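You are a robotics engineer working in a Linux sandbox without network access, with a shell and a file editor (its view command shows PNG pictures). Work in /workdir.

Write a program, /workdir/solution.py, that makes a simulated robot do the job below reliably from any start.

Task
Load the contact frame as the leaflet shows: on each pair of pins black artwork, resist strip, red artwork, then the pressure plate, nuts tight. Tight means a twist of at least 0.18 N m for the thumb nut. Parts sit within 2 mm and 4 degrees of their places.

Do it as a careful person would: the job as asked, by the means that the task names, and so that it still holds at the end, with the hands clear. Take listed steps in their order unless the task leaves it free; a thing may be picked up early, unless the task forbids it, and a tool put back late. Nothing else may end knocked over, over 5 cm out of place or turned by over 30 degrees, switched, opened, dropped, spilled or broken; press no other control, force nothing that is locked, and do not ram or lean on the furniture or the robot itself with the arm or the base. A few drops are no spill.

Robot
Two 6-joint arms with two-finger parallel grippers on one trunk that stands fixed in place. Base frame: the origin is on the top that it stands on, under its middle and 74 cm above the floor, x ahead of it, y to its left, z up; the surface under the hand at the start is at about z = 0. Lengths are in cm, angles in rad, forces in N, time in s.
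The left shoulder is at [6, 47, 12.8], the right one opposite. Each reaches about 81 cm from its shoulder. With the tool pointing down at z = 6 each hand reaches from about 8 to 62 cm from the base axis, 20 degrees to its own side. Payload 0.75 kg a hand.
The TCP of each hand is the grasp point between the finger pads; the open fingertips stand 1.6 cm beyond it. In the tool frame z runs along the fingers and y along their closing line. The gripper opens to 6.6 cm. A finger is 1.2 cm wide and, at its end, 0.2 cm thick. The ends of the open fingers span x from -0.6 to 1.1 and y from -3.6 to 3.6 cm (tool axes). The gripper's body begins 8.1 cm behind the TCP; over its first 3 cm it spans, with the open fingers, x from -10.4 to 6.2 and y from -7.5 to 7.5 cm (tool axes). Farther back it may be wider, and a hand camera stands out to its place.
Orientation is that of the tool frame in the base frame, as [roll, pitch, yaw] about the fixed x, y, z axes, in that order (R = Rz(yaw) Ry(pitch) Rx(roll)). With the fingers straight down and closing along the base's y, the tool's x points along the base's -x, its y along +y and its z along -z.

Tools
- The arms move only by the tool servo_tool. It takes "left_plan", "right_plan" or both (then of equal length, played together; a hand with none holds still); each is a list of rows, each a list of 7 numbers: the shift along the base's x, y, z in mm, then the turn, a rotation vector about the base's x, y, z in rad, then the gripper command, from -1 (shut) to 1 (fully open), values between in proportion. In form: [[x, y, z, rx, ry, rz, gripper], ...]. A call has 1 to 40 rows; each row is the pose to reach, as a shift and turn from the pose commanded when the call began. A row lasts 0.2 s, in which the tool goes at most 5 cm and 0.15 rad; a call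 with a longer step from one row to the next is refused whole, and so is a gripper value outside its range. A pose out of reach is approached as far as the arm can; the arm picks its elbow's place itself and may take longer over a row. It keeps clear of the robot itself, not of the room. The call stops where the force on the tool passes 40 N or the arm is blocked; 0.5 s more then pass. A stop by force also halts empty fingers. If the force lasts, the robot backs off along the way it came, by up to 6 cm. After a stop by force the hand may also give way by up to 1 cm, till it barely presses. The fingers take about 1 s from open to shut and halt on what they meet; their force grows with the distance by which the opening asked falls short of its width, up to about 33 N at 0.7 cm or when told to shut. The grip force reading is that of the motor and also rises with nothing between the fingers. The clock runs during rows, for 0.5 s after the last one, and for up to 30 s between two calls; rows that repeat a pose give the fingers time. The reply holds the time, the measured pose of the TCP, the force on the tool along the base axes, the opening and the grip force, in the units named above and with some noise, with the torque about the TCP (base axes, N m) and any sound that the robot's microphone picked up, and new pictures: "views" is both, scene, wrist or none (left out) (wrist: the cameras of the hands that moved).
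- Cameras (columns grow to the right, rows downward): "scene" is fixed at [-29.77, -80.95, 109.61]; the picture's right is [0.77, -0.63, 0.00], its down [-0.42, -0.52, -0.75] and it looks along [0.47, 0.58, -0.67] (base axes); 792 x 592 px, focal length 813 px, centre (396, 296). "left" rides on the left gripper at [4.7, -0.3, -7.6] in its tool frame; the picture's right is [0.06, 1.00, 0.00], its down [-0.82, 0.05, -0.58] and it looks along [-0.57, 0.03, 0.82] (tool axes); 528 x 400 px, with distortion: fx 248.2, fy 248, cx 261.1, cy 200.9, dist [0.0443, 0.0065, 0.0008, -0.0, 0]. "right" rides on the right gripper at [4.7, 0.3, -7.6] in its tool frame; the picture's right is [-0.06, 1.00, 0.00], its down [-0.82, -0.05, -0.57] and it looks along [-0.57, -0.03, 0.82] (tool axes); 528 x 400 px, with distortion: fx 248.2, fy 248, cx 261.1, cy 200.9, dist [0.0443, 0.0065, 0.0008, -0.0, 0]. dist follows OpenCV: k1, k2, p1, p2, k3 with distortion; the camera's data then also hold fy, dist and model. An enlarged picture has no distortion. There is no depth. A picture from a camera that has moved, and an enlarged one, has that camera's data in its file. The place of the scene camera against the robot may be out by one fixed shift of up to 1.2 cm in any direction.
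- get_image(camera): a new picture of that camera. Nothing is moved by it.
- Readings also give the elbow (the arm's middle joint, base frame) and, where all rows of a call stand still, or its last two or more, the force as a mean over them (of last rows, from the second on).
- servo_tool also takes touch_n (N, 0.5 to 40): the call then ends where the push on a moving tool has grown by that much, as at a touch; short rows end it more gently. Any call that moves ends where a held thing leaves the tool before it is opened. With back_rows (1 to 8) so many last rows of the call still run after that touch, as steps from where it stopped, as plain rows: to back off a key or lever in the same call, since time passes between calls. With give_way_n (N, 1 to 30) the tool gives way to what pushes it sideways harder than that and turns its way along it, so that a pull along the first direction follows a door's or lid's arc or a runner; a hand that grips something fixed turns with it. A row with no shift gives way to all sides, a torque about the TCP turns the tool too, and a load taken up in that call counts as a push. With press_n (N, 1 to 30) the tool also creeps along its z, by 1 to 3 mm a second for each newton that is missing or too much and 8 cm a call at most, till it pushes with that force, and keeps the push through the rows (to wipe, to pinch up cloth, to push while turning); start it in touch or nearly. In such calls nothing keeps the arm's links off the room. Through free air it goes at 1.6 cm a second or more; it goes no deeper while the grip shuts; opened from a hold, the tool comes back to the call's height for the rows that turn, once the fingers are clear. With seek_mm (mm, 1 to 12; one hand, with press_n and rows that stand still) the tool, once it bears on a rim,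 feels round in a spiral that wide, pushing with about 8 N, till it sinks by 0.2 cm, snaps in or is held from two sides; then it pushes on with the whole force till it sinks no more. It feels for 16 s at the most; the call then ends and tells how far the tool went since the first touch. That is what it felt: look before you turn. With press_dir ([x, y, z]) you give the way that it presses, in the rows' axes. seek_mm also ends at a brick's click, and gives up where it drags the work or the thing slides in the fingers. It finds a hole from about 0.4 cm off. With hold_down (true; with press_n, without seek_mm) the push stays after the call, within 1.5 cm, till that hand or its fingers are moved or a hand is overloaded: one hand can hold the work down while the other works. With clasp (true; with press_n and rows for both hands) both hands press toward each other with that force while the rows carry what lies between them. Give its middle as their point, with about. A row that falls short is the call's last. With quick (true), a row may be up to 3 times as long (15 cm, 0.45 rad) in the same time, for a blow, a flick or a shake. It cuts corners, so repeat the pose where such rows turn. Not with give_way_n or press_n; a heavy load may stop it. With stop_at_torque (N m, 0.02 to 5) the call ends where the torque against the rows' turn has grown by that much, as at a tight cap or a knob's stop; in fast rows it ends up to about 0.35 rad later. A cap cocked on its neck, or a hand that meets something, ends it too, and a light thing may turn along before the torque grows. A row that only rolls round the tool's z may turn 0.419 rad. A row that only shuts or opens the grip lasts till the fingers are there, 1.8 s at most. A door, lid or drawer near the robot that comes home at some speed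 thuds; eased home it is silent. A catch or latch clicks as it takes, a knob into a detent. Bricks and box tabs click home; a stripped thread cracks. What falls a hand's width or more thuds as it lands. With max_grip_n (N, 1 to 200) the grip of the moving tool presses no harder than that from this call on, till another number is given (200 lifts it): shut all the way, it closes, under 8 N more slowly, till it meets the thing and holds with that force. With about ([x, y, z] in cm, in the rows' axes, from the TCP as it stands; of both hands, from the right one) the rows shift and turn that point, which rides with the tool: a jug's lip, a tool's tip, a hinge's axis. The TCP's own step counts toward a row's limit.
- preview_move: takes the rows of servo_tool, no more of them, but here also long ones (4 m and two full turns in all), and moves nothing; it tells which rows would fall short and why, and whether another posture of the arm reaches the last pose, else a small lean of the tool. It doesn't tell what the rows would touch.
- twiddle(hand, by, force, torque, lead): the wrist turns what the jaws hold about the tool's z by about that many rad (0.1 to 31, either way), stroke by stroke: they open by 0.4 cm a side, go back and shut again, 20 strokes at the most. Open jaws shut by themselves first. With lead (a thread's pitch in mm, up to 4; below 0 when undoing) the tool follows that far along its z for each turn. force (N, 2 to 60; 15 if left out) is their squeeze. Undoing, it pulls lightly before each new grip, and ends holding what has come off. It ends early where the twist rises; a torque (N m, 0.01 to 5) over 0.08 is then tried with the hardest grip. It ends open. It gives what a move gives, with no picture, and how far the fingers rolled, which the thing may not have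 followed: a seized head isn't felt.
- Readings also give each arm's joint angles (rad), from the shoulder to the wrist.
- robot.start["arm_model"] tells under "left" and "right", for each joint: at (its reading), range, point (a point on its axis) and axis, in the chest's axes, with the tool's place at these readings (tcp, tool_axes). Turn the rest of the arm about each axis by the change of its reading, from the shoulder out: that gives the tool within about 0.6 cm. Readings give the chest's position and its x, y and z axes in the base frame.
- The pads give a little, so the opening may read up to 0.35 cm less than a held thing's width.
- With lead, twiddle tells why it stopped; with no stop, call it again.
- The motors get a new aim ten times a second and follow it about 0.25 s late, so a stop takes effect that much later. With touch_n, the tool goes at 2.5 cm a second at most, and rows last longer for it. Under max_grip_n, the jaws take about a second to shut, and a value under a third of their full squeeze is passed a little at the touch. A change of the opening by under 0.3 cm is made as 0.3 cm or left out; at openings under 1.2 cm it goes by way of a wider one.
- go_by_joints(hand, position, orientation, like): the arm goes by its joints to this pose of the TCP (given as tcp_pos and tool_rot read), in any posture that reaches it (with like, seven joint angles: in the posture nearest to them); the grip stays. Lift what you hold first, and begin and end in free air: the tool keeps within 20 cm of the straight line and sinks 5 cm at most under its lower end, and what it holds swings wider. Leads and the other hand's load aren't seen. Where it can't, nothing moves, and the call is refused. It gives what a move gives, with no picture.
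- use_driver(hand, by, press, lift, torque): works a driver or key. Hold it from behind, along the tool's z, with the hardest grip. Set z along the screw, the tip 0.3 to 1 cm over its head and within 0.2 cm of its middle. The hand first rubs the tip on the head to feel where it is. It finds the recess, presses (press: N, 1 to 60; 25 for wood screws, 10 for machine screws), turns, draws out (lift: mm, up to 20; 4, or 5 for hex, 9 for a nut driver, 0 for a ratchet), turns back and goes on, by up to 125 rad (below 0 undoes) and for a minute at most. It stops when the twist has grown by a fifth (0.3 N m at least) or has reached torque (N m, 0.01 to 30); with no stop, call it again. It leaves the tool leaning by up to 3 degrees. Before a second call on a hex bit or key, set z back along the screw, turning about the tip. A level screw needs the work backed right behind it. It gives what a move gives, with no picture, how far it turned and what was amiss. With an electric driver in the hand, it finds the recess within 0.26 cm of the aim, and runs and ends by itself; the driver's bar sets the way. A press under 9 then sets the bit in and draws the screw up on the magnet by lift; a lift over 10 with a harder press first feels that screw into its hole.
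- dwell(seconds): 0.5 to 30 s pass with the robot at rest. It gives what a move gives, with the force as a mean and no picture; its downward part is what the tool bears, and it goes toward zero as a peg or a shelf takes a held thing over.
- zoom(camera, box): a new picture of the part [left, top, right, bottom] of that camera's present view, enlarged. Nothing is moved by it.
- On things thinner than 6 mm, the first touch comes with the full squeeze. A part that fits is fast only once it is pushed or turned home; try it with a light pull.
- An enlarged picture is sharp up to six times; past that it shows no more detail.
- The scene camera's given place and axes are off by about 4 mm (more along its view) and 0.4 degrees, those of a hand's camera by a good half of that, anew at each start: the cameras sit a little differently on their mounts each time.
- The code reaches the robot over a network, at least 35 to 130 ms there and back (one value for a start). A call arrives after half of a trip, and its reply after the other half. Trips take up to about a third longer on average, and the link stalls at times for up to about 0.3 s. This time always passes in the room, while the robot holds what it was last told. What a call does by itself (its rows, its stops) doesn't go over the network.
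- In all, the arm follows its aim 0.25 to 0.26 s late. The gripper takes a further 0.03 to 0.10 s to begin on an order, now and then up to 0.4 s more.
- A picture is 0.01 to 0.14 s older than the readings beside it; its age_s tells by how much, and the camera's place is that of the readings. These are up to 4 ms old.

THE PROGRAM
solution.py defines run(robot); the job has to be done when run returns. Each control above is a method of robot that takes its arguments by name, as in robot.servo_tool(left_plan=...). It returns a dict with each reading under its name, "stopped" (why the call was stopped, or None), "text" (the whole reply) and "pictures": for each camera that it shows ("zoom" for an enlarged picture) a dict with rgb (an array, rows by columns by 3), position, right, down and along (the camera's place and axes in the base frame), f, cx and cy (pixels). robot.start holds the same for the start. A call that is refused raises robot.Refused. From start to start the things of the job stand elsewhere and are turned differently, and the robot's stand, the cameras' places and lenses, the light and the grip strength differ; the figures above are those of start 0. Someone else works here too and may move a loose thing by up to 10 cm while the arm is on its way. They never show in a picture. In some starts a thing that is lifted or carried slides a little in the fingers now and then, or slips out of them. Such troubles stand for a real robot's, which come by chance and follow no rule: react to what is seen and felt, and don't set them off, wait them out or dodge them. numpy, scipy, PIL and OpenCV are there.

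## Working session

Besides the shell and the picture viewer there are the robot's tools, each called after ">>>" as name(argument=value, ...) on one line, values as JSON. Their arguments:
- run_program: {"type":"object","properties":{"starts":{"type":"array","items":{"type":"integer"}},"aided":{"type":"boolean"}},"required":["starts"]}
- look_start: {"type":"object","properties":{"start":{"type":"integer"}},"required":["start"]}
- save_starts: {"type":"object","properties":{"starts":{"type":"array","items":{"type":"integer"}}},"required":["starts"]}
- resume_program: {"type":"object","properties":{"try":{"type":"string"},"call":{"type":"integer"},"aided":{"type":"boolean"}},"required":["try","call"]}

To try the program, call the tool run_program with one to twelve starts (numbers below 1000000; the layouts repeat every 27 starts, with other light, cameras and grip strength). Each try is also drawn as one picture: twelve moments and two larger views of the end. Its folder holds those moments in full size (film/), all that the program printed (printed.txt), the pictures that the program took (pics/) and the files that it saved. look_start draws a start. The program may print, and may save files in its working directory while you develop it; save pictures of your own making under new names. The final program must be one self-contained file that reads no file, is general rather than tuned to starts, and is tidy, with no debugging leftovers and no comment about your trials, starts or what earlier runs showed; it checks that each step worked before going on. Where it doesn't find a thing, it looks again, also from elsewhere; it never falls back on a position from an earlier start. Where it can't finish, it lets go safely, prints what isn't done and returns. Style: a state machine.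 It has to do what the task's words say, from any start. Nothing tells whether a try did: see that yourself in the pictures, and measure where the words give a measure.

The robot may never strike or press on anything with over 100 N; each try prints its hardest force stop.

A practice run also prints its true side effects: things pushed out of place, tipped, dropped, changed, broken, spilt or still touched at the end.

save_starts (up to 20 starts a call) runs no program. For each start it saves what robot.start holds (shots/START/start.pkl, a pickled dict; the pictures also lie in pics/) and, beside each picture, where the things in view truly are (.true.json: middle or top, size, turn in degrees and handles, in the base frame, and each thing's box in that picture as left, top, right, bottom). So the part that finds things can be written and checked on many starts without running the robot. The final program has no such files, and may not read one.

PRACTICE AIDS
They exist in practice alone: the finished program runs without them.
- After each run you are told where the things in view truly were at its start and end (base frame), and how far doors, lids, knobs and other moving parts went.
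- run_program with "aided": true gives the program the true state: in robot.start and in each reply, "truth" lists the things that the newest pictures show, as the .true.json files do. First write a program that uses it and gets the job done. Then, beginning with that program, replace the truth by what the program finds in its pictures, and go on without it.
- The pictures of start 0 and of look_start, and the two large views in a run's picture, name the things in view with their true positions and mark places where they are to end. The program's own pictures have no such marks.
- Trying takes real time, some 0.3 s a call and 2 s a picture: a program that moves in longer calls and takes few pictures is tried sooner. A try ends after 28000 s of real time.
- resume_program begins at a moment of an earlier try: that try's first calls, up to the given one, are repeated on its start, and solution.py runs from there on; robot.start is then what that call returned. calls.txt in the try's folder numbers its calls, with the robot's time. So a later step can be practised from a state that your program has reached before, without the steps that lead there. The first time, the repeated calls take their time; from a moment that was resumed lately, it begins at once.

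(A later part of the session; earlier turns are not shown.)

View /workdir/v/a.png

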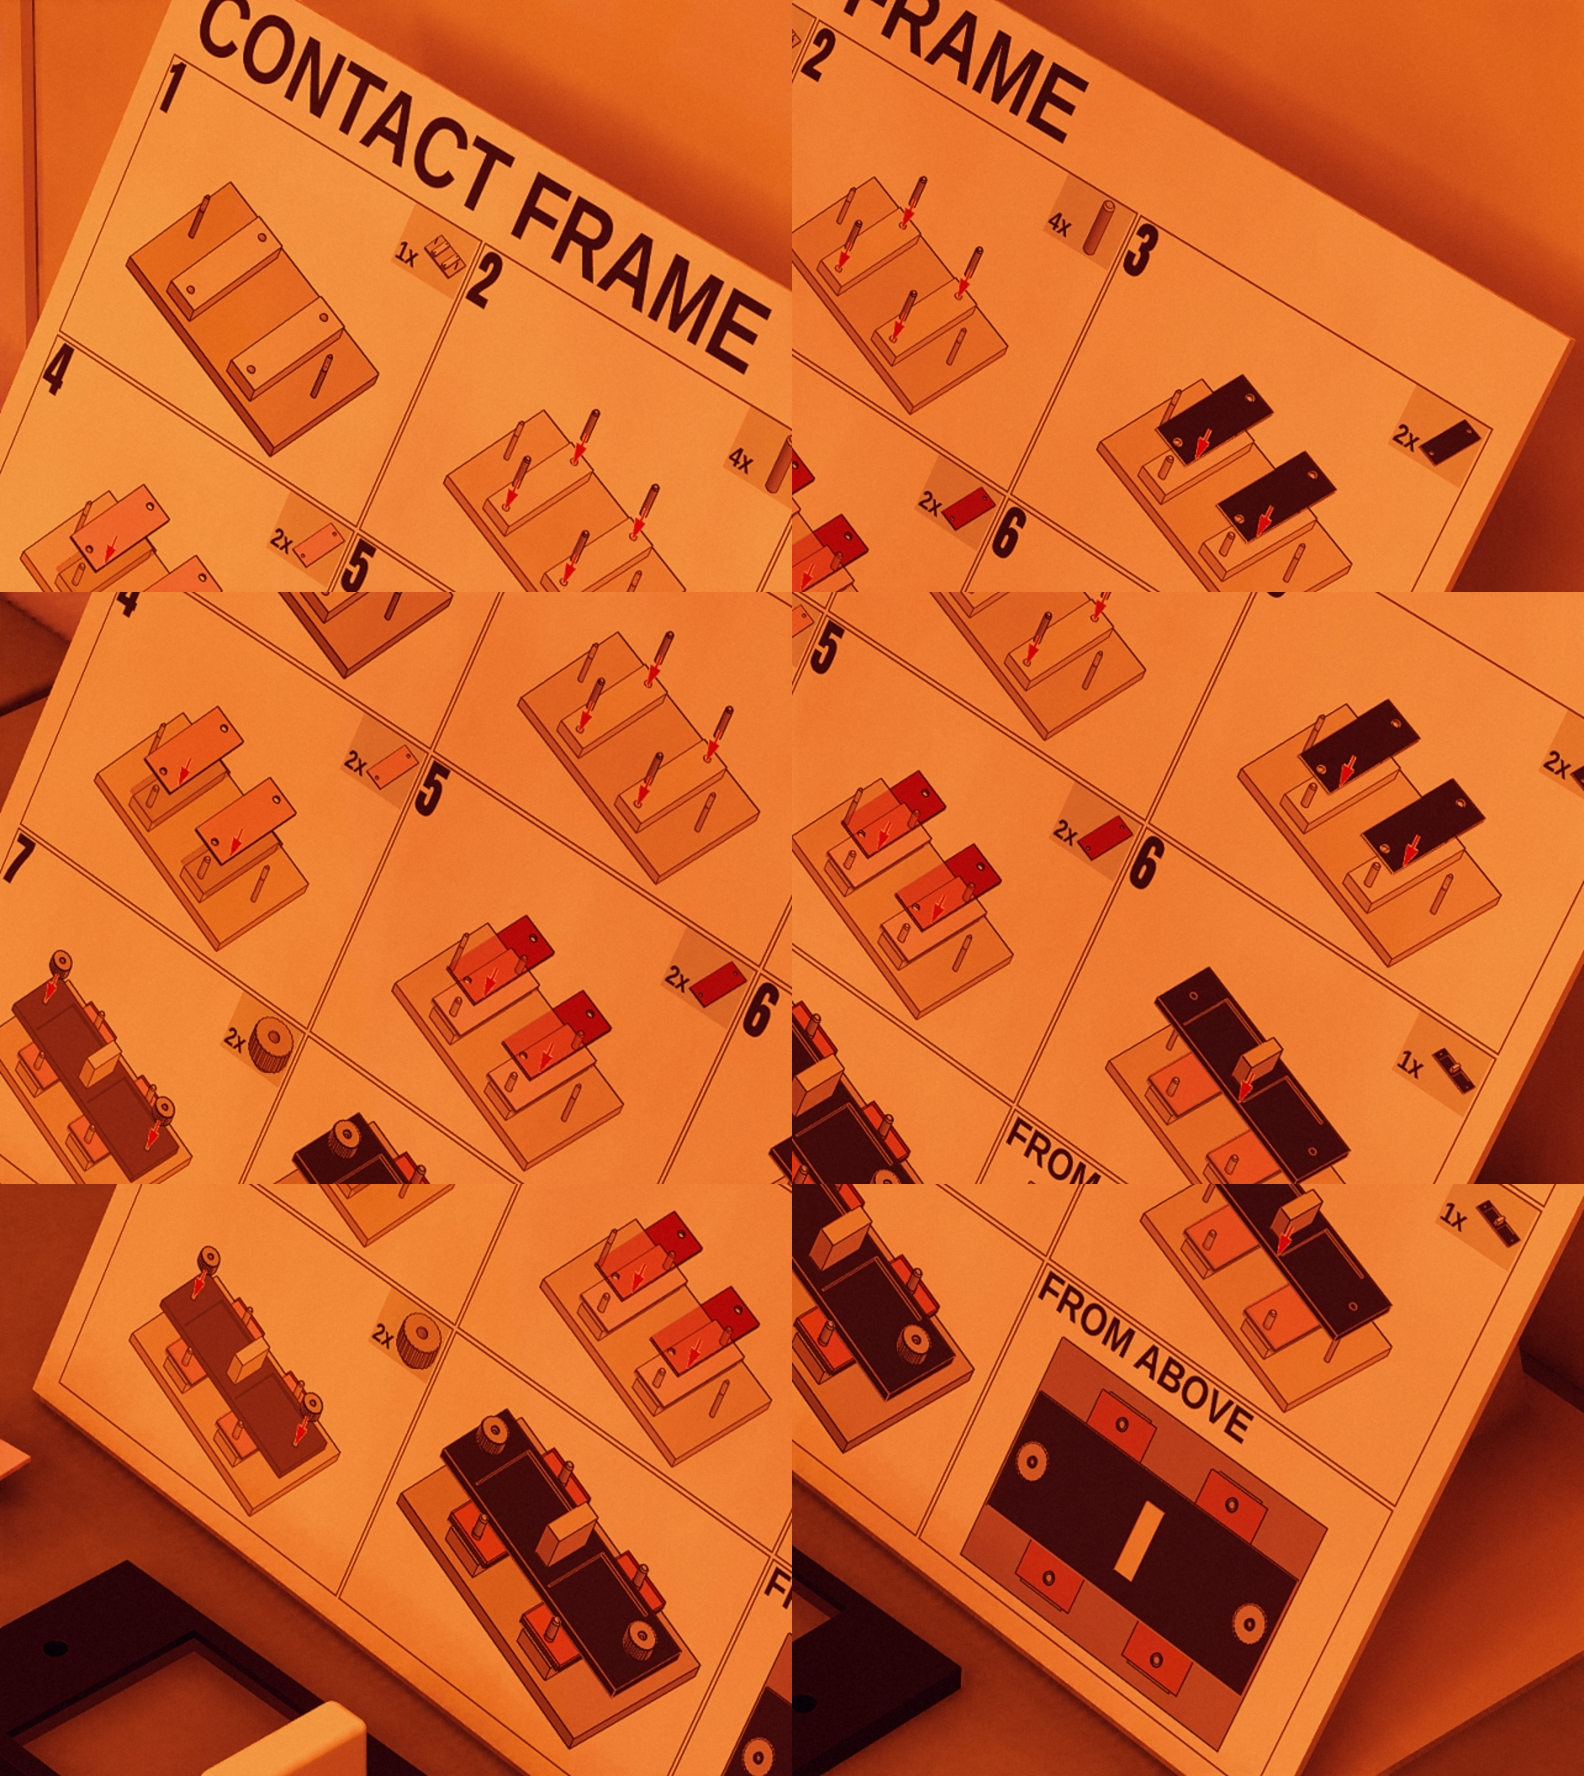

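View /workdir/v/b.png

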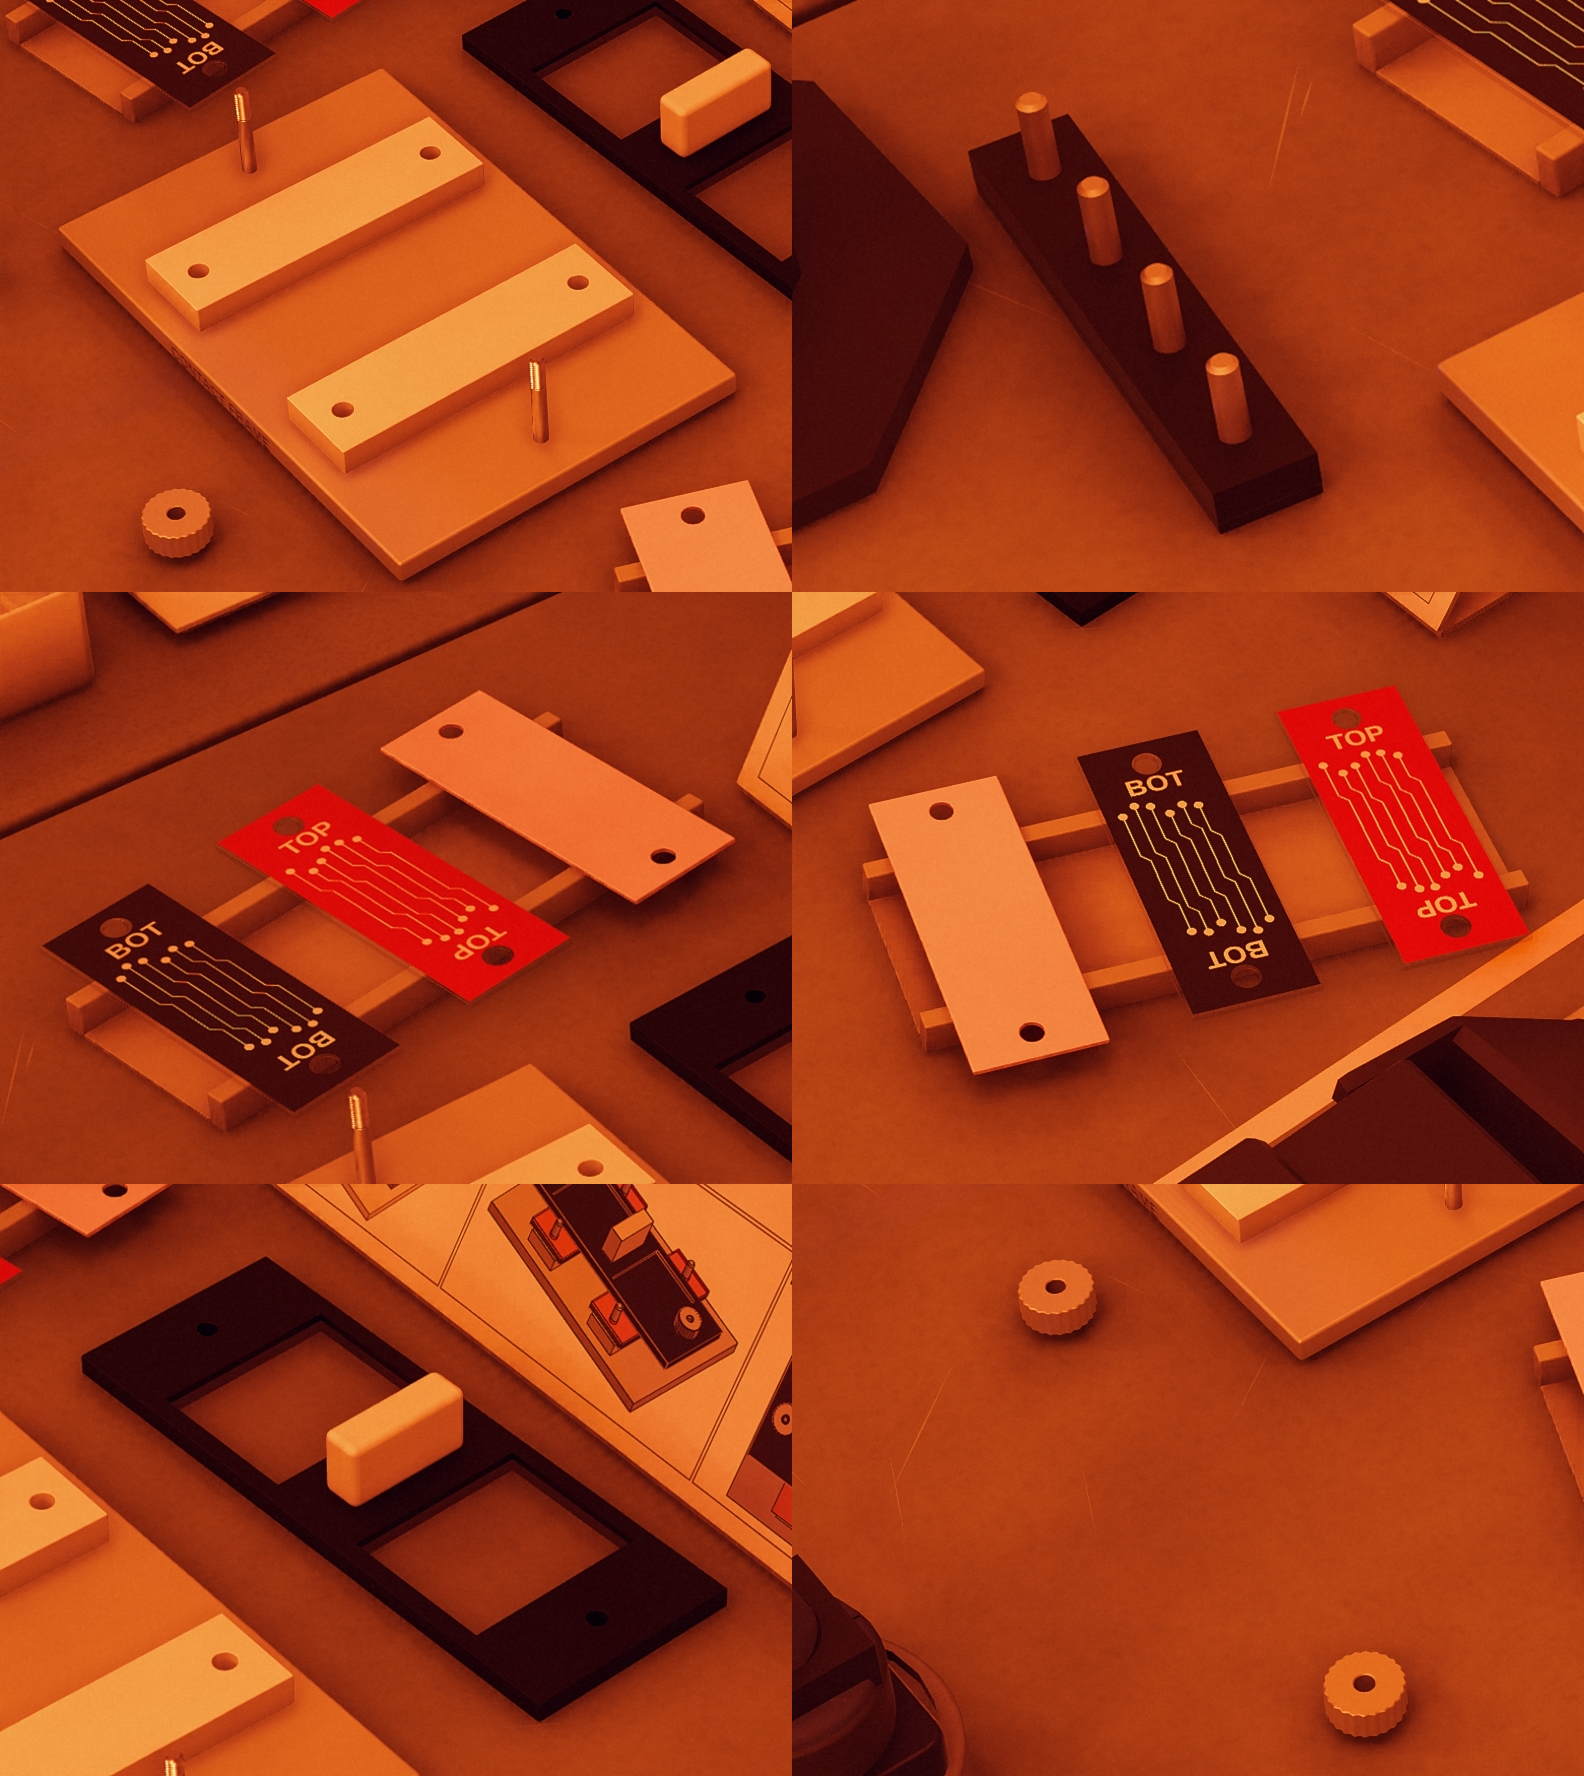

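```bash
cd /workdir; python3 - <<'EOF'
import json, pickle, numpy as np
for s in range(29):
    d=pickle.load(open(f'shots/{s}/start.pkl','rb'))
    T={}
    for c in ('scene','left','right'):
        for t in json.load(open(f'shots/{s}/pics/000_{c}.true.json'))['things']:
            T[(t['name'],tuple(t['centre']))]=t
    out=[]
    for nm,ab in (('register pin','pin'),('bottom artwork','B'),('resist strip','S'),('top artwork','T'),('pressure plate','P'),('thumb nut','N')):
        L=[t for (n,c),t in T.items() if n==nm]
        if ab=='pin' and len(L)>2: L=[L[0],L[-1]]
        out.append(ab+' '+' '.join('(%.0f,%.0f%s)'%(t['centre'][0],t['centre'][1],'' if ab in('pin','N','T','S') else ',%.0f°'%t['yaw']) for t in L))
    print(s,' '.join(out))
    print('     L',d['left_tcp_pos'],'R',d['right_tcp_pos'],'sh',d['arm_model']['left']['point'][1],d['arm_model']['right']['point'][1],'chest',d['chest position'],'cam',d['pictures']['scene']['position'],d['pictures']['scene']['f'], set(n for n,c in T)-{'register pin','bottom artwork','resist strip','top artwork','pressure plate','thumb nut','leaflet','spacer sleeve'})
EOF
```

```text
0 pin (19,44) (18,32) B (32,40,8°) (38,-6,-22°) S (48,42) (31,-3) T (40,41) (46,-9) P (48,19,-87°) N (16,-6) (18,14)
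     L [33.2, 38.92, 26.5] R [39.59, -47.0, 20.43] sh [6.0, 47.0, 0.0] [6.0, -47.0, 0.0] chest [-0.0, -0.0, 12.78] cam [-29.77 -80.95 109.61] 813.3 set()
1 pin (23,50) (20,38) B (33,41,0°) (38,-5,-8°) S (49,42) (30,-4) T (41,41) (46,-6) P (46,19,-90°) N (34,-15) (17,-4)
     L [31.68, 36.15, 34.12] R [39.59, -47.02, 20.49] sh [6.0, 47.0, 0.0] [6.0, -47.0, 0.0] chest [-0.01, -0.01, 12.79] cam [-27.95 -78.35 111.9 ] 813.3 set()
2 pin (18,41) (15,30) B (33,39,-1°) (40,-6,-19°) S (49,39) (32,-4) T (41,39) (47,-9) P (46,16,-94°) N (10,-4) (16,14)
     L [31.32, 48.53, 25.62] R [39.57, -47.02, 20.48] sh [6.0, 47.0, 0.0] [6.0, -47.0, 0.0] chest [0.02, 0.01, 12.8] cam [-12.97 -77.2  119.23] 813.3 set()
3 pin (19,37) (18,25) B (32,43,2°) (40,-6,5°) S (48,44) (32,-7) T (40,44) (48,-5) P (46,16,-85°) N (25,-15) (15,16)
     L [31.16, 42.72, 33.48] R [39.62, -46.98, 20.51] sh [6.0, 47.0, 0.0] [6.0, -47.0, 0.0] chest [-0.01, 0.01, 12.78] cam [-33.95 -64.13  65.95] 620.0 set()
4 pin (20,49) (23,37) B (36,41,10°) (41,-5,2°) S (52,43) (33,-5) T (44,42) (49,-4) P (48,19,-86°) N (17,12) (26,-16)
     L [36.78, 45.41, 27.15] R [39.59, -47.03, 20.5] sh [6.0, 47.0, 0.0] [6.0, -47.0, 0.0] chest [-0.0, 0.0, 12.82] cam [ -2.81 -56.66  94.55] 684.0 set()
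5 pin  B (41,40,-3°) (35,-4,-13°) S (57,39) (28,-2) T (49,40) (43,-6) P (46,17,-85°) N (19,-9) (18,17)
     L [34.21, 36.69, 32.13] R [28.96, 0.09, 21.28] sh [6.0, 47.0, 0.0] [6.0, -47.0, 0.0] chest [-0.01, 0.01, 12.8] cam [ 11.22  14.24 108.01] 584.7 {'thick washer', 'contact frame base', 'bellows cup', 'artwork rest', 'star nut'}
6 pin (17,37) (19,25) B (33,41,8°) (43,-5,-9°) S (49,43) (35,-3) T (41,42) (51,-6) P (47,19,-83°) N (20,-2) (36,-16)
     L [32.11, 36.54, 24.59] R [39.58, -47.02, 20.5] sh [6.0, 47.0, 0.0] [6.0, -47.0, 0.0] chest [-0.01, -0.01, 12.81] cam [-42.49 -72.44 109.23] 813.3 set()
7 pin (24,51) (23,39) B (33,40,8°) (36,-8,4°) S (48,42) (28,-9) T (40,41) (44,-8) P (12,24,81°) N (46,22) (20,0)
     L [33.42, 47.17, 24.91] R [39.58, -46.93, 20.45] sh [6.0, 47.0, 0.0] [6.0, -47.0, 0.0] chest [-0.01, 0.0, 12.79] cam [-14.61 -55.66  89.2 ] 652.5 set()
8 pin (19,39) (12,29) B (42,42,-1°) (40,-4,0°) S (58,41) (32,-4) T (50,41) (48,-4) P (48,20,-89°) N (15,11) (40,-15)
     L [34.44, 46.87, 27.0] R [28.99, 0.91, 21.3] sh [6.0, 47.0, 0.0] [6.0, -47.0, 0.0] chest [0.0, -0.0, 12.8] cam [-2.000e-02 -3.445e+01  9.124e+01] 730.6 {'contact frame base', 'artwork rest', 'thick washer'}
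9 pin (25,51) (22,39) B (34,45,5°) (46,-8,-10°) S (50,46) (38,-6) T (42,45) (53,-9) P (48,20,-90°) N (14,15) (24,-0)
     L [32.95, 41.65, 26.21] R [39.6, -47.04, 20.41] sh [6.0, 47.0, 0.0] [6.0, -47.0, 0.0] chest [0.01, 0.01, 12.8] cam [ -26.4  -101.65   84.87] 813.3 set()
10 pin (18,41) (15,29) B (32,42,6°) (38,-4,-10°) S (48,44) (30,-3) T (40,43) (46,-6) P (46,20,-96°) N (10,16) (20,-12)
     L [34.15, 49.1, 27.32] R [39.57, -47.0, 20.45] sh [6.0, 47.0, 0.0] [6.0, -47.0, 0.0] chest [0.01, -0.0, 12.79] cam [ -4.81 -52.57  98.24] 813.3 set()
11 pin (23,47) (19,36) B (32,42,-5°) (35,-3,-9°) S (48,41) (27,-2) T (40,41) (43,-4) P (47,18,-93°) N (26,-13) (16,9)
     L [32.18, 47.96, 24.54] R [39.62, -46.95, 20.45] sh [6.0, 47.0, 0.0] [6.0, -47.0, 0.0] chest [-0.0, 0.01, 12.8] cam [-21.23 -48.23  88.71] 813.3 set()
12 pin (21,49) (18,37) B (32,42,3°) (40,-2,3°) S (48,43) (32,-3) T (40,43) (48,-2) P (48,21,-89°) N (18,-15) (26,-14)
     L [33.87, 44.44, 33.72] R [28.96, 0.26, 21.3] sh [6.0, 47.0, 0.0] [6.0, -47.0, 0.0] chest [0.01, -0.01, 12.81] cam [-44.19 -79.59 129.24] 813.3 {'contact frame base', 'artwork rest', 'thick washer'}
13 pin (21,49) (24,37) B (31,43,3°) (37,-2,4°) S (47,44) (29,-3) T (39,44) (45,-2) P (47,20,-82°) N (10,10) (27,-14)
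     L [33.95, 39.69, 28.37] R [28.95, 0.94, 21.16] sh [6.0, 47.0, 0.0] [6.0, -47.0, 0.0] chest [0.0, 0.0, 12.81] cam [-34.27 -57.81  94.16] 813.3 {'artwork rest', 'contact frame base'}
14 pin (19,42) (14,32) B (32,41,3°) (36,-4,3°) S (48,42) (28,-4) T (40,41) (44,-3) P (46,20,-89°) N (6,11) (25,-14)
     L [30.49, 40.14, 34.33] R [29.01, 0.98, 21.29] sh [6.0, 47.0, 0.0] [6.0, -47.0, 0.0] chest [-0.01, -0.01, 12.8] cam [ 0.99 86.89 65.73] 734.3 {'contact frame base', 'artwork rest', 'thick washer'}
15 pin (20,50) (23,38) B (34,42,0°) (33,-4,-14°) S (50,42) (25,-2) T (42,42) (41,-6) P (47,16,-89°) N (13,33) (22,-15)
     L [32.1, 48.53, 32.43] R [29.02, 0.11, 21.54] sh [6.0, 47.0, 0.0] [6.0, -47.0, 0.0] chest [0.01, 0.0, 12.8] cam [-24.26 -30.69  74.64] 749.9 {'contact frame base', 'artwork rest', 'thick washer'}
16 pin (19,43) (17,31) B (33,44,-6°) (41,-7,-1°) S (49,42) (33,-7) T (41,43) (49,-7) P (48,21,-90°) N (24,1) (16,-12)
     L [29.05, 43.25, 28.07] R [39.63, -47.04, 20.43] sh [6.0, 47.0, 0.0] [6.0, -47.0, 0.0] chest [0.01, 0.01, 12.81] cam [  4.02 -60.87  91.82] 634.0 set()
17 pin (24,49) (22,37) B (32,44,2°) (37,-5,-8°) S (48,45) (29,-4) T (40,44) (45,-6) P (45,17,-91°) N (19,-12) (25,-16)
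     L [34.79, 43.16, 24.04] R [28.95, 1.04, 21.21] sh [6.0, 47.0, 0.0] [6.0, -47.0, 0.0] chest [0.01, -0.01, 12.78] cam [  1.74  96.28 107.39] 813.3 {'register pin holder', 'artwork rest'}
18 pin (16,38) (18,26) B (32,45,-11°) (34,-3,-3°) S (48,42) (26,-3) T (40,44) (42,-4) P (46,19,-86°) N (10,11) (16,8)
     L [37.51, 42.88, 26.71] R [39.59, -46.93, 20.45] sh [6.0, 47.0, 0.0] [6.0, -47.0, 0.0] chest [0.0, 0.0, 12.8] cam [ -0.6  -64.48  85.56] 724.7 set()
19 pin (23,51) (21,39) B (34,44,-7°) (42,-3,5°) S (49,42) (34,-3) T (42,43) (50,-2) P (47,19,-98°) N (12,13) (46,-14)
     L [38.61, 40.16, 30.1] R [28.99, 0.24, 21.3] sh [6.0, 47.0, 0.0] [6.0, -47.0, 0.0] chest [-0.0, 0.01, 12.8] cam [ -5.67 -53.04 113.6 ] 813.3 {'artwork rest', 'contact frame base'}
20 pin (26,48) (26,36) B (33,46,-3°) (40,-4,5°) S (49,45) (32,-4) T (41,46) (48,-3) P (48,22,-90°) N (50,-14) (8,9)
     L [33.83, 40.22, 33.37] R [39.6, -46.99, 20.48] sh [6.0, 47.0, 0.0] [6.0, -47.0, 0.0] chest [-0.01, -0.01, 12.78] cam [ -2.23 -56.39  91.12] 813.3 set()
21 pin (20,36) (19,24) B (32,45,0°) (40,-6,-2°) S (48,46) (32,-6) T (40,46) (48,-6) P (47,17,-99°) N (25,-11) (10,-2)
     L [29.31, 40.64, 28.5] R [39.59, -46.97, 20.46] sh [6.0, 47.0, 0.0] [6.0, -47.0, 0.0] chest [-0.01, -0.0, 12.8] cam [ -1.56 -58.12  93.82] 676.7 set()
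22 pin (18,41) (14,30) B (33,42,13°) (48,-6,16°) S (48,45) (40,-8) T (41,43) (56,-4) P (47,22,-85°) N (22,-12) (16,24)
     L [31.98, 41.03, 28.69] R [39.61, -47.06, 20.43] sh [6.0, 47.0, 0.0] [6.0, -47.0, 0.0] chest [-0.01, 0.0, 12.81] cam [-50.34 -77.1   97.42] 813.3 set()
23 pin (19,35) (17,23) B (34,46,1°) (35,-4,-5°) S (50,47) (27,-3) T (42,47) (43,-4) P (48,21,-91°) N (20,-12) (50,-5)
     L [27.49, 31.52, 31.06] R [39.58, -47.03, 20.44] sh [6.0, 47.0, 0.0] [6.0, -47.0, 0.0] chest [-0.01, -0.01, 12.78] cam [-28.64 -60.37  78.16] 813.3 set()
24 pin (24,50) (20,39) B (33,46,-7°) (40,-4,0°) S (49,44) (32,-4) T (41,45) (48,-4) P (46,16,-87°) N (18,28) (43,-16)
     L [34.8, 45.58, 29.17] R [39.59, -47.01, 20.42] sh [6.0, 47.0, 0.0] [6.0, -47.0, 0.0] chest [-0.0, 0.01, 12.8] cam [ -2.1  -51.67  95.7 ] 813.3 set()
25 pin (14,37) (7,27) B (32,42,0°) (39,-10,1°) S (48,42) (31,-10) T (40,42) (47,-9) P (47,22,-86°) N (18,20) (26,1)
     L [33.38, 48.6, 28.97] R [29.03, 0.61, 21.32] sh [6.0, 47.0, 0.0] [6.0, -47.0, 0.0] chest [0.0, -0.02, 12.81] cam [-16.81 -36.57  85.01] 687.6 {'contact frame base', 'artwork rest', 'thick washer'}
26 pin (16,36) (14,24) B (32,41,1°) (38,-7,13°) S (48,41) (30,-9) T (40,41) (46,-5) P (47,20,-96°) N (23,2) (12,15)
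     L [36.47, 38.65, 25.54] R [39.58, -47.01, 20.4] sh [6.0, 47.0, 0.0] [6.0, -47.0, 0.0] chest [0.0, 0.01, 12.8] cam [-16.51 -65.78  81.81] 672.0 set()
27 pin (19,44) (18,32) B (32,40,8°) (38,-6,-22°) S (48,42) (31,-3) T (40,41) (46,-9) P (48,19,-87°) N (16,-6) (18,14)
     L [30.07, 33.49, 34.64] R [29.0, 0.6, 21.51] sh [6.0, 47.0, 0.0] [6.0, -47.0, 0.0] chest [-0.0, 0.01, 12.79] cam [ -8.82 -86.49  80.33] 813.3 {'contact frame base', 'artwork rest', 'thick washer'}
28 pin (23,50) (20,38) B (33,41,0°) (38,-5,-8°) S (49,42) (30,-4) T (41,41) (46,-6) P (46,19,-90°) N (34,-15) (17,-4)
     L [28.64, 30.54, 33.9] R [39.59, -47.02, 20.48] sh [6.0, 47.0, 0.0] [6.0, -47.0, 0.0] chest [-0.0, -0.01, 12.78] cam [-16.46 -63.26 127.97] 813.3 set()
```

```bash
cd /workdir; python3 - <<'EOF'
import json, pickle, numpy as np
seen=set()
for s in range(40):
    T={}
    for c in ('scene','left','right'):
        for t in json.load(open(f'shots/{s}/pics/000_{c}.true.json'))['things']:
            T[(t['name'],tuple(t['centre']))]=t
    for (n,c),t in T.items():
        if n in ('contact frame base',) or (n in ('artwork rest','register pin holder','leaflet') and (n,c) not in seen and len([1 for a in seen if a[0]==n])<4):
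            seen.add((n,c)); print(s,{k:v for k,v in t.items() if k!='box'})
    if s in (5,32): print([ (n,c) for n,c in T])
EOF
```

```text
0 {'name': 'leaflet', 'centre': [59.9, -51.0, 13.3], 'size': [42.0, 19.3, 26.5], 'yaw': -90.0, 'tilt': 0, 'foot_top_z': [0.0, 26.5]}
5 {'name': 'artwork rest', 'centre': [35.4, -4.0, 0.7], 'size': [8.3, 23.0, 1.4], 'yaw': -103.0, 'tilt': 0, 'foot_top_z': [0.0, 1.4]}
5 {'name': 'contact frame base', 'centre': [31.0, 19.0, 2.7], 'size': [24.0, 16.0, 5.4], 'yaw': -90.0, 'tilt': 0, 'foot_top_z': [0.0, 5.4]}
[('bottom artwork', (40.6, 40.2, 1.6)), ('resist strip', (56.6, 39.4, 1.5)), ('top artwork', (48.6, 39.8, 1.6)), ('bottom artwork', (35.4, -4.0, 1.6)), ('resist strip', (27.6, -2.3, 1.5)), ('top artwork', (43.2, -5.8, 1.6)), ('pressure plate', (46.1, 17.1, 1.7)), ('thumb nut', (19.1, -8.7, 0.8)), ('thumb nut', (18.5, 17.3, 0.8)), ('artwork rest', (35.4, -4.0, 0.7)), ('contact frame base', (31.0, 19.0, 2.7)), ('thick washer', (30.5, -22.0, 1.8)), ('thick washer', (24.5, -22.0, 1.8)), ('star nut', (36.5, -22.0, 1.5)), ('star nut', (42.5, -22.0, 1.5)), ('bellows cup', (30.5, -27.5, 2.0))]
8 {'name': 'artwork rest', 'centre': [40.5, -4.5, 0.7], 'size': [8.3, 23.0, 1.4], 'yaw': -90.0, 'tilt': 0, 'foot_top_z': [0.0, 1.4]}
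8 {'name': 'contact frame base', 'centre': [31.0, 19.0, 2.7], 'size': [24.0, 16.0, 5.4], 'yaw': -90.0, 'tilt': 0, 'foot_top_z': [0.0, 5.4]}
12 {'name': 'artwork rest', 'centre': [40.3, -2.3, 0.7], 'size': [8.3, 23.0, 1.4], 'yaw': -87.0, 'tilt': 0, 'foot_top_z': [0.0, 1.4]}
12 {'name': 'contact frame base', 'centre': [31.0, 19.0, 2.7], 'size': [24.0, 16.0, 5.4], 'yaw': -90.0, 'tilt': 0, 'foot_top_z': [0.0, 5.4]}
13 {'name': 'artwork rest', 'centre': [37.2, -2.2, 0.7], 'size': [8.3, 23.0, 1.4], 'yaw': -86.0, 'tilt': 0, 'foot_top_z': [0.0, 1.4]}
13 {'name': 'contact frame base', 'centre': [31.0, 19.0, 2.7], 'size': [24.0, 16.0, 5.4], 'yaw': -90.0, 'tilt': 0, 'foot_top_z': [0.0, 5.4]}
14 {'name': 'contact frame base', 'centre': [31.0, 19.0, 2.7], 'size': [24.0, 16.0, 5.4], 'yaw': -90.0, 'tilt': 0, 'foot_top_z': [0.0, 5.4]}
15 {'name': 'contact frame base', 'centre': [31.0, 19.0, 2.7], 'size': [24.0, 16.0, 5.4], 'yaw': -90.0, 'tilt': 0, 'foot_top_z': [0.0, 5.4]}
17 {'name': 'register pin holder', 'centre': [22.9, 43.1, 0.7], 'size': [15.6, 2.8, 1.4], 'yaw': -103.0, 'tilt': 0, 'foot_top_z': [0.0, 1.4]}
19 {'name': 'contact frame base', 'centre': [31.0, 19.0, 2.7], 'size': [24.0, 16.0, 5.4], 'yaw': -90.0, 'tilt': 0, 'foot_top_z': [0.0, 5.4]}
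25 {'name': 'contact frame base', 'centre': [31.0, 19.0, 2.7], 'size': [24.0, 16.0, 5.4], 'yaw': -90.0, 'tilt': 0, 'foot_top_z': [0.0, 5.4]}
27 {'name': 'contact frame base', 'centre': [31.0, 19.0, 2.7], 'size': [24.0, 16.0, 5.4], 'yaw': -90.0, 'tilt': 0, 'foot_top_z': [0.0, 5.4]}
32 {'name': 'contact frame base', 'centre': [31.0, 19.0, 2.7], 'size': [24.0, 16.0, 5.4], 'yaw': -90.0, 'tilt': 0, 'foot_top_z': [0.0, 5.4]}
[('register pin', (14.8, 35.0, 2.1)), ('register pin', (12.8, 31.5, 2.1)), ('register pin', (10.7, 28.1, 2.1)), ('register pin', (8.7, 24.6, 2.1)), ('bottom artwork', (40.6, 40.2, 1.6)), ('resist strip', (56.6, 39.4, 1.5)), ('top artwork', (48.6, 39.8, 1.6)), ('bottom artwork', (35.4, -4.0, 1.6)), ('resist strip', (27.6, -2.3, 1.5)), ('top artwork', (43.2, -5.8, 1.6)), ('pressure plate', (46.1, 17.1, 1.7)), ('thumb nut', (19.1, -8.7, 0.8)), ('thumb nut', (18.5, 17.3, 0.8)), ('artwork rest', (35.4, -4.0, 0.7)), ('contact frame base', (31.0, 19.0, 2.7)), ('thick washer', (30.5, -22.0, 1.8))]
```

>>> look_start(start=5)

```text
t: 0.0
left_tcp_pos: [34.21, 36.69, 32.13]
left_tool_rot: [3.136, -0.009, -3.141]
left_wrist_force: [-0.2, 0.3, 0.4]
left_wrist_torque: [-0.01, -0.04, -0.04]
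left_opening: 6.6
left_grasp_force: 0.0
left_joint angles: [0.351, -0.145, 0.0, 1.421, -0.002, 1.878, 0.349]
left_elbow: [7.39, 46.49, 43.3]
right_tcp_pos: [28.96, 0.09, 21.28]
right_tool_rot: [-3.128, -0.007, -3.138]
right_wrist_force: [0.9, -0.3, 0.2]
right_wrist_torque: [0.0, -0.02, -0.01]
right_opening: 6.6
right_grasp_force: 0.1
right_joint angles: [1.117, 0.726, 0.0, 0.506, 0.002, 1.925, 1.114]
right_elbow: [16.69, -25.09, 31.29]
chest position: [-0.01, 0.01, 12.8]
chest axes: [[1.0, 0.0004, 0.0], [-0.0004, 1.0, 0.0], [0.0, 0.0, 1.0]]
pictures: runs/004_start5/pics/000_scene.png, runs/004_start5/pics/000_right.png, runs/004_start5/pics/000_left.png
```

View /workdir/runs/004_start5/pics/000_scene.png

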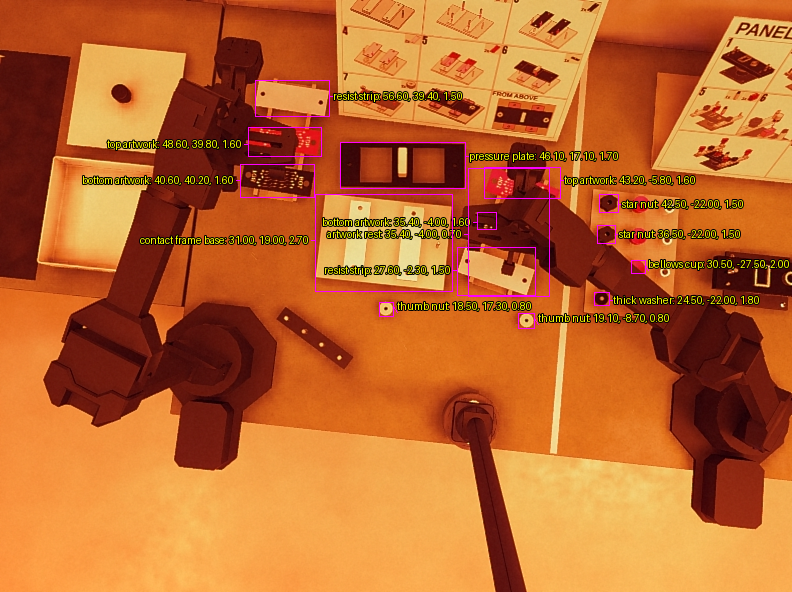

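```bash
cd /workdir; cat > solution.py <<'EOF'
import numpy as np, pickle, time
from scipy.spatial.transform import Rotation as Rot
LOG=[]
def slim(r):
    d={k:v for k,v in r.items() if k!='pictures'}
    d['pictures']={c:{a:b for a,b in p.items() if a!='rgb'} for c,p in r.get('pictures',{}).items()}
    return d
DOWN=np.diag([-1.,1,-1])
class Arm:
    def __init__(s,robot,h):
        s.robot=robot; s.h=h; s.read(robot.start); s.cp=s.p.copy(); s.cR=s.R.copy(); s.g=1
    def read(s,r):
        s.r=r; s.p=np.array(r[s.h+'_tcp_pos']); s.R=Rot.from_euler('xyz',r[s.h+'_tool_rot']).as_matrix()
    def go(s,p,R=None,hold=0,v=3.0,tag='',**kw):
        p=np.array(p,float); R=s.cR if R is None else R
        d=p-s.cp; w=Rot.from_matrix(R@s.cR.T).as_rotvec()
        n=int(max(1,np.ceil(np.linalg.norm(d)/v),np.ceil(np.linalg.norm(w)/0.14)))
        rows=[list(d*10*min(1,(i+1)/n))+list(w*min(1,(i+1)/n))+[s.g] for i in range(n+hold)]
        r=s.robot.servo_tool(**{s.h+'_plan':rows},**kw); s.read(r); s.cp=p; s.cR=R
        LOG.append((tag,p,R,slim(r)))
        print(tag,'t',r['t'],'cmd',p.round(2),'err',(s.p-p).round(2),np.degrees(Rot.from_matrix(s.R@R.T).as_rotvec()).round(2),'F',r[s.h+'_wrist_force'],r['stopped'])
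        return r
def Rz(a): return Rot.from_euler('z',a,degrees=True).as_matrix()
def Ry(a): return Rot.from_euler('y',a,degrees=True).as_matrix()
def Rx(a): return Rot.from_euler('x',a,degrees=True).as_matrix()
def run(robot):
    t0=time.time()
    L=Arm(robot,'left')
    r=L.go([31,19,22],DOWN,views='wrist'); print(r['text'])
    for box in ([0,0,528,400],[132,0,396,200]):
        r=robot.zoom(camera='left',box=box); print(slim(r))
    r=L.go([31,19,14],Ry(20)@DOWN,views='wrist')
    r=robot.zoom(camera='left',box=[0,0,528,400])
    r=L.go([31,19,10],DOWN,views='wrist')
    print('wall',time.time()-t0)
    for i in range(3):
        r=robot.dwell(seconds=1); L.read(r); print('dwell',r['t'],L.p,r['left_tool_rot'])
    base=np.array([31,19,10.])
    for ax in range(3):
        e=np.eye(3)[ax]
        for k in (1,2,3,4,5,6,7,8,7,6,5,4,3,2,1,0,-1,-2,-3,-4,-3,-2,-1,0):
            L.go(base+e*0.1*k,tag='ax%d'%ax)
    print('wall',time.time()-t0)
    pickle.dump(LOG,open('log.pkl','wb'))
EOF
```

```text
(no output)
```

>>> run_program(starts=[0])

```text
start 0: the program ran to its end; ended at 62 s after 81 calls; force stops 0; side effects: none; picture: runs/005_start0/film.png
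truly, at the start (base frame, cm): register pin middle [19.0, 43.6, 2.1], turned 84.0 degrees; register pin middle [18.6, 39.7, 2.1], turned 84.0 degrees; register pin middle [18.1, 35.7, 2.1], turned 84.0 degrees; register pin middle [17.7, 31.7, 2.1], turned 84.0 degrees; bottom artwork middle [32.4, 40.2, 1.6], turned 8.0 degrees; resist strip middle [48.2, 42.5, 1.5], turned 8.0 degrees; top artwork middle [40.3, 41.4, 1.6], turned 8.0 degrees; bottom artwork middle [38.1, -6.3, 1.6], turned -22.0 degrees; resist strip middle [30.7, -3.3, 1.5], turned -22.0 degrees; top artwork middle [45.5, -9.3, 1.6], turned -22.0 degrees; pressure plate middle [47.8, 19.4, 1.7], turned -87.0 degrees; thumb nut middle [16.1, -6.4, 0.8], turned -75.0 degrees; thumb nut middle [17.9, 14.1, 0.8], turned 142.0 degrees; leaflet middle [59.9, -51.0, 13.3], turned -90.0 degrees; spacer sleeve middle [42.5, -33.0, 1.6], turned 90.0 degrees; spacer sleeve middle [36.5, -33.0, 1.6], turned 90.0 degrees
truly, at the end (base frame, cm): register pin middle [19.0, 43.6, 2.1], turned 84.0 degrees; register pin middle [18.6, 39.7, 2.1], turned 84.0 degrees; register pin middle [18.1, 35.7, 2.1], turned 84.0 degrees; register pin middle [17.7, 31.7, 2.1], turned 84.0 degrees; bottom artwork middle [32.4, 40.2, 1.6], turned 8.0 degrees; resist strip middle [48.2, 42.5, 1.5], turned 8.0 degrees; top artwork middle [40.3, 41.4, 1.6], turned 8.0 degrees; bottom artwork middle [38.1, -6.3, 1.6], turned -22.0 degrees; resist strip middle [30.7, -3.3, 1.5], turned -22.0 degrees; top artwork middle [45.5, -9.3, 1.6], turned -22.0 degrees; pressure plate middle [47.8, 19.4, 1.7], turned -87.0 degrees; thumb nut middle [16.1, -6.4, 0.8], turned -75.0 degrees; thumb nut middle [17.9, 14.1, 0.8], turned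 142.0 degrees; contact frame base middle [31.0, 19.0, 2.7], turned -90.0 degrees; leaflet middle [59.9, -51.0, 13.3], turned -90.0 degrees; spacer sleeve middle [42.5, -33.0, 1.6], turned 90.0 degrees
r [-0.24 -0.02 -0.29] [ 0.61 -0.   -0.21] F [0.0, -1.1, -1.1] None
ax2 t 45.2 cmd [31.  19.  10.1] err [-0.24  0.   -0.39] [ 0.61 -0.   -0.21] F [-0.4, -0.4, -1.0] None
ax2 t 46.0 cmd [31.  19.  10.2] err [-0.27  0.05 -0.48] [ 0.72  0.11 -0.21] F [-0.7, -0.4, -3.4] None
ax2 t 46.7 cmd [31.  19.  10.3] err [-0.27  0.05 -0.57] [ 0.72  0.11 -0.21] F [-1.4, 0.2, -1.9] None
ax2 t 47.5 cmd [31.  19.  10.4] err [-0.34  0.15 -0.66] [ 0.89  0.28 -0.21] F [-1.5, 1.1, -3.6] None
ax2 t 48.2 cmd [31.  19.  10.5] err [-0.32  0.2  -0.74] [ 1.01  0.4  -0.09] F [-1.7, 0.9, -4.0] None
ax2 t 48.9 cmd [31.  19.  10.6] err [-0.28  0.27 -0.8 ] [ 1.12  0.51 -0.1 ] F [-2.7, 2.5, -4.3] None
ax2 t 49.7 cmd [31.  19.  10.7] err [-0.31  0.3  -0.88] [ 1.18  0.63 -0.1 ] F [-3.2, 2.3, -5.2] None
ax2 t 50.4 cmd [31.  19.  10.8] err [-0.38  0.34 -0.96] [ 1.35  0.69 -0.1 ] F [-2.6, 1.8, -6.3] None
ax2 t 51.1 cmd [31.  19.  10.7] err [-0.35  0.32 -0.81] [ 1.35  0.63 -0.1 ] F [-2.3, 1.9, -5.3] None
ax2 t 51.9 cmd [31.  19.  10.6] err [-0.33  0.29 -0.7 ] [ 1.18  0.57 -0.1 ] F [-2.6, 1.1, -3.8] None
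ax2 t 52.6 cmd [31.  19.  10.5] err [-0.31  0.28 -0.58] [ 1.18  0.57 -0.1 ] F [-1.1, 1.9, -2.7] None
ax2 t 53.4 cmd [31.  19.  10.4] err [-0.24  0.21 -0.47] [ 1.01  0.4  -0.09] F [0.3, -0.7, -0.8] None
ax2 t 54.1 cmd [31.  19.  10.3] err [-0.21  0.17 -0.37] [ 0.89  0.29 -0.09] F [-0.6, -0.4, -0.1] None
ax2 t 54.8 cmd [31.  19.  10.2] err [-0.17  0.14 -0.26] [ 0.78  0.23 -0.09] F [2.0, -3.0, 0.7] None
ax2 t 55.6 cmd [31.  19.  10.1] err [-0.13  0.09 -0.17] [ 0.55  0.11 -0.09] F [3.5, -4.7, 2.0] None
ax2 t 56.3 cmd [31. 19. 10.] err [-0.11  0.06 -0.08] [ 0.49 -0.   -0.09] F [2.4, -3.3, 2.7] None
ax2 t 57.0 cmd [31.  19.   9.9] err [-0.06  0.06 -0.03] [ 0.38 -0.11 -0.09] F [3.8, -4.5, 2.8] None
ax2 t 57.8 cmd [31.  19.   9.8] err [-0.05  0.05  0.05] [ 0.38 -0.23 -0.09] F [2.5, -3.3, 4.2] None
ax2 t 58.5 cmd [31.  19.   9.7] err [-0.11  0.08  0.01] [ 0.38 -0.11 -0.09] F [4.1, -5.0, 2.8] None
ax2 t 59.2 cmd [31.  19.   9.6] err [-0.08  0.04  0.07] [ 0.32 -0.29 -0.09] F [3.4, -3.4, 3.7] None
ax2 t 60.0 cmd [31.  19.   9.7] err [-0.09  0.06 -0.04] [ 0.32 -0.23 -0.09] F [1.0, -2.3, 2.9] None
ax2 t 60.7 cmd [31.  19.   9.8] err [-0.1   0.07 -0.14] [ 0.32 -0.23 -0.09] F [-0.2, 0.9, 0.0] None
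ax2 t 61.5 cmd [31.  19.   9.9] err [-0.14  0.11 -0.24] [ 0.38 -0.06 -0.21] F [0.2, 0.3, -0.3] None
ax2 t 62.2 cmd [31. 19. 10.] err [-0.15  0.13 -0.36] [ 0.38 -0.06 -0.21] F [0.2, 0.3, -2.8] None
wall 20.09102988243103
```

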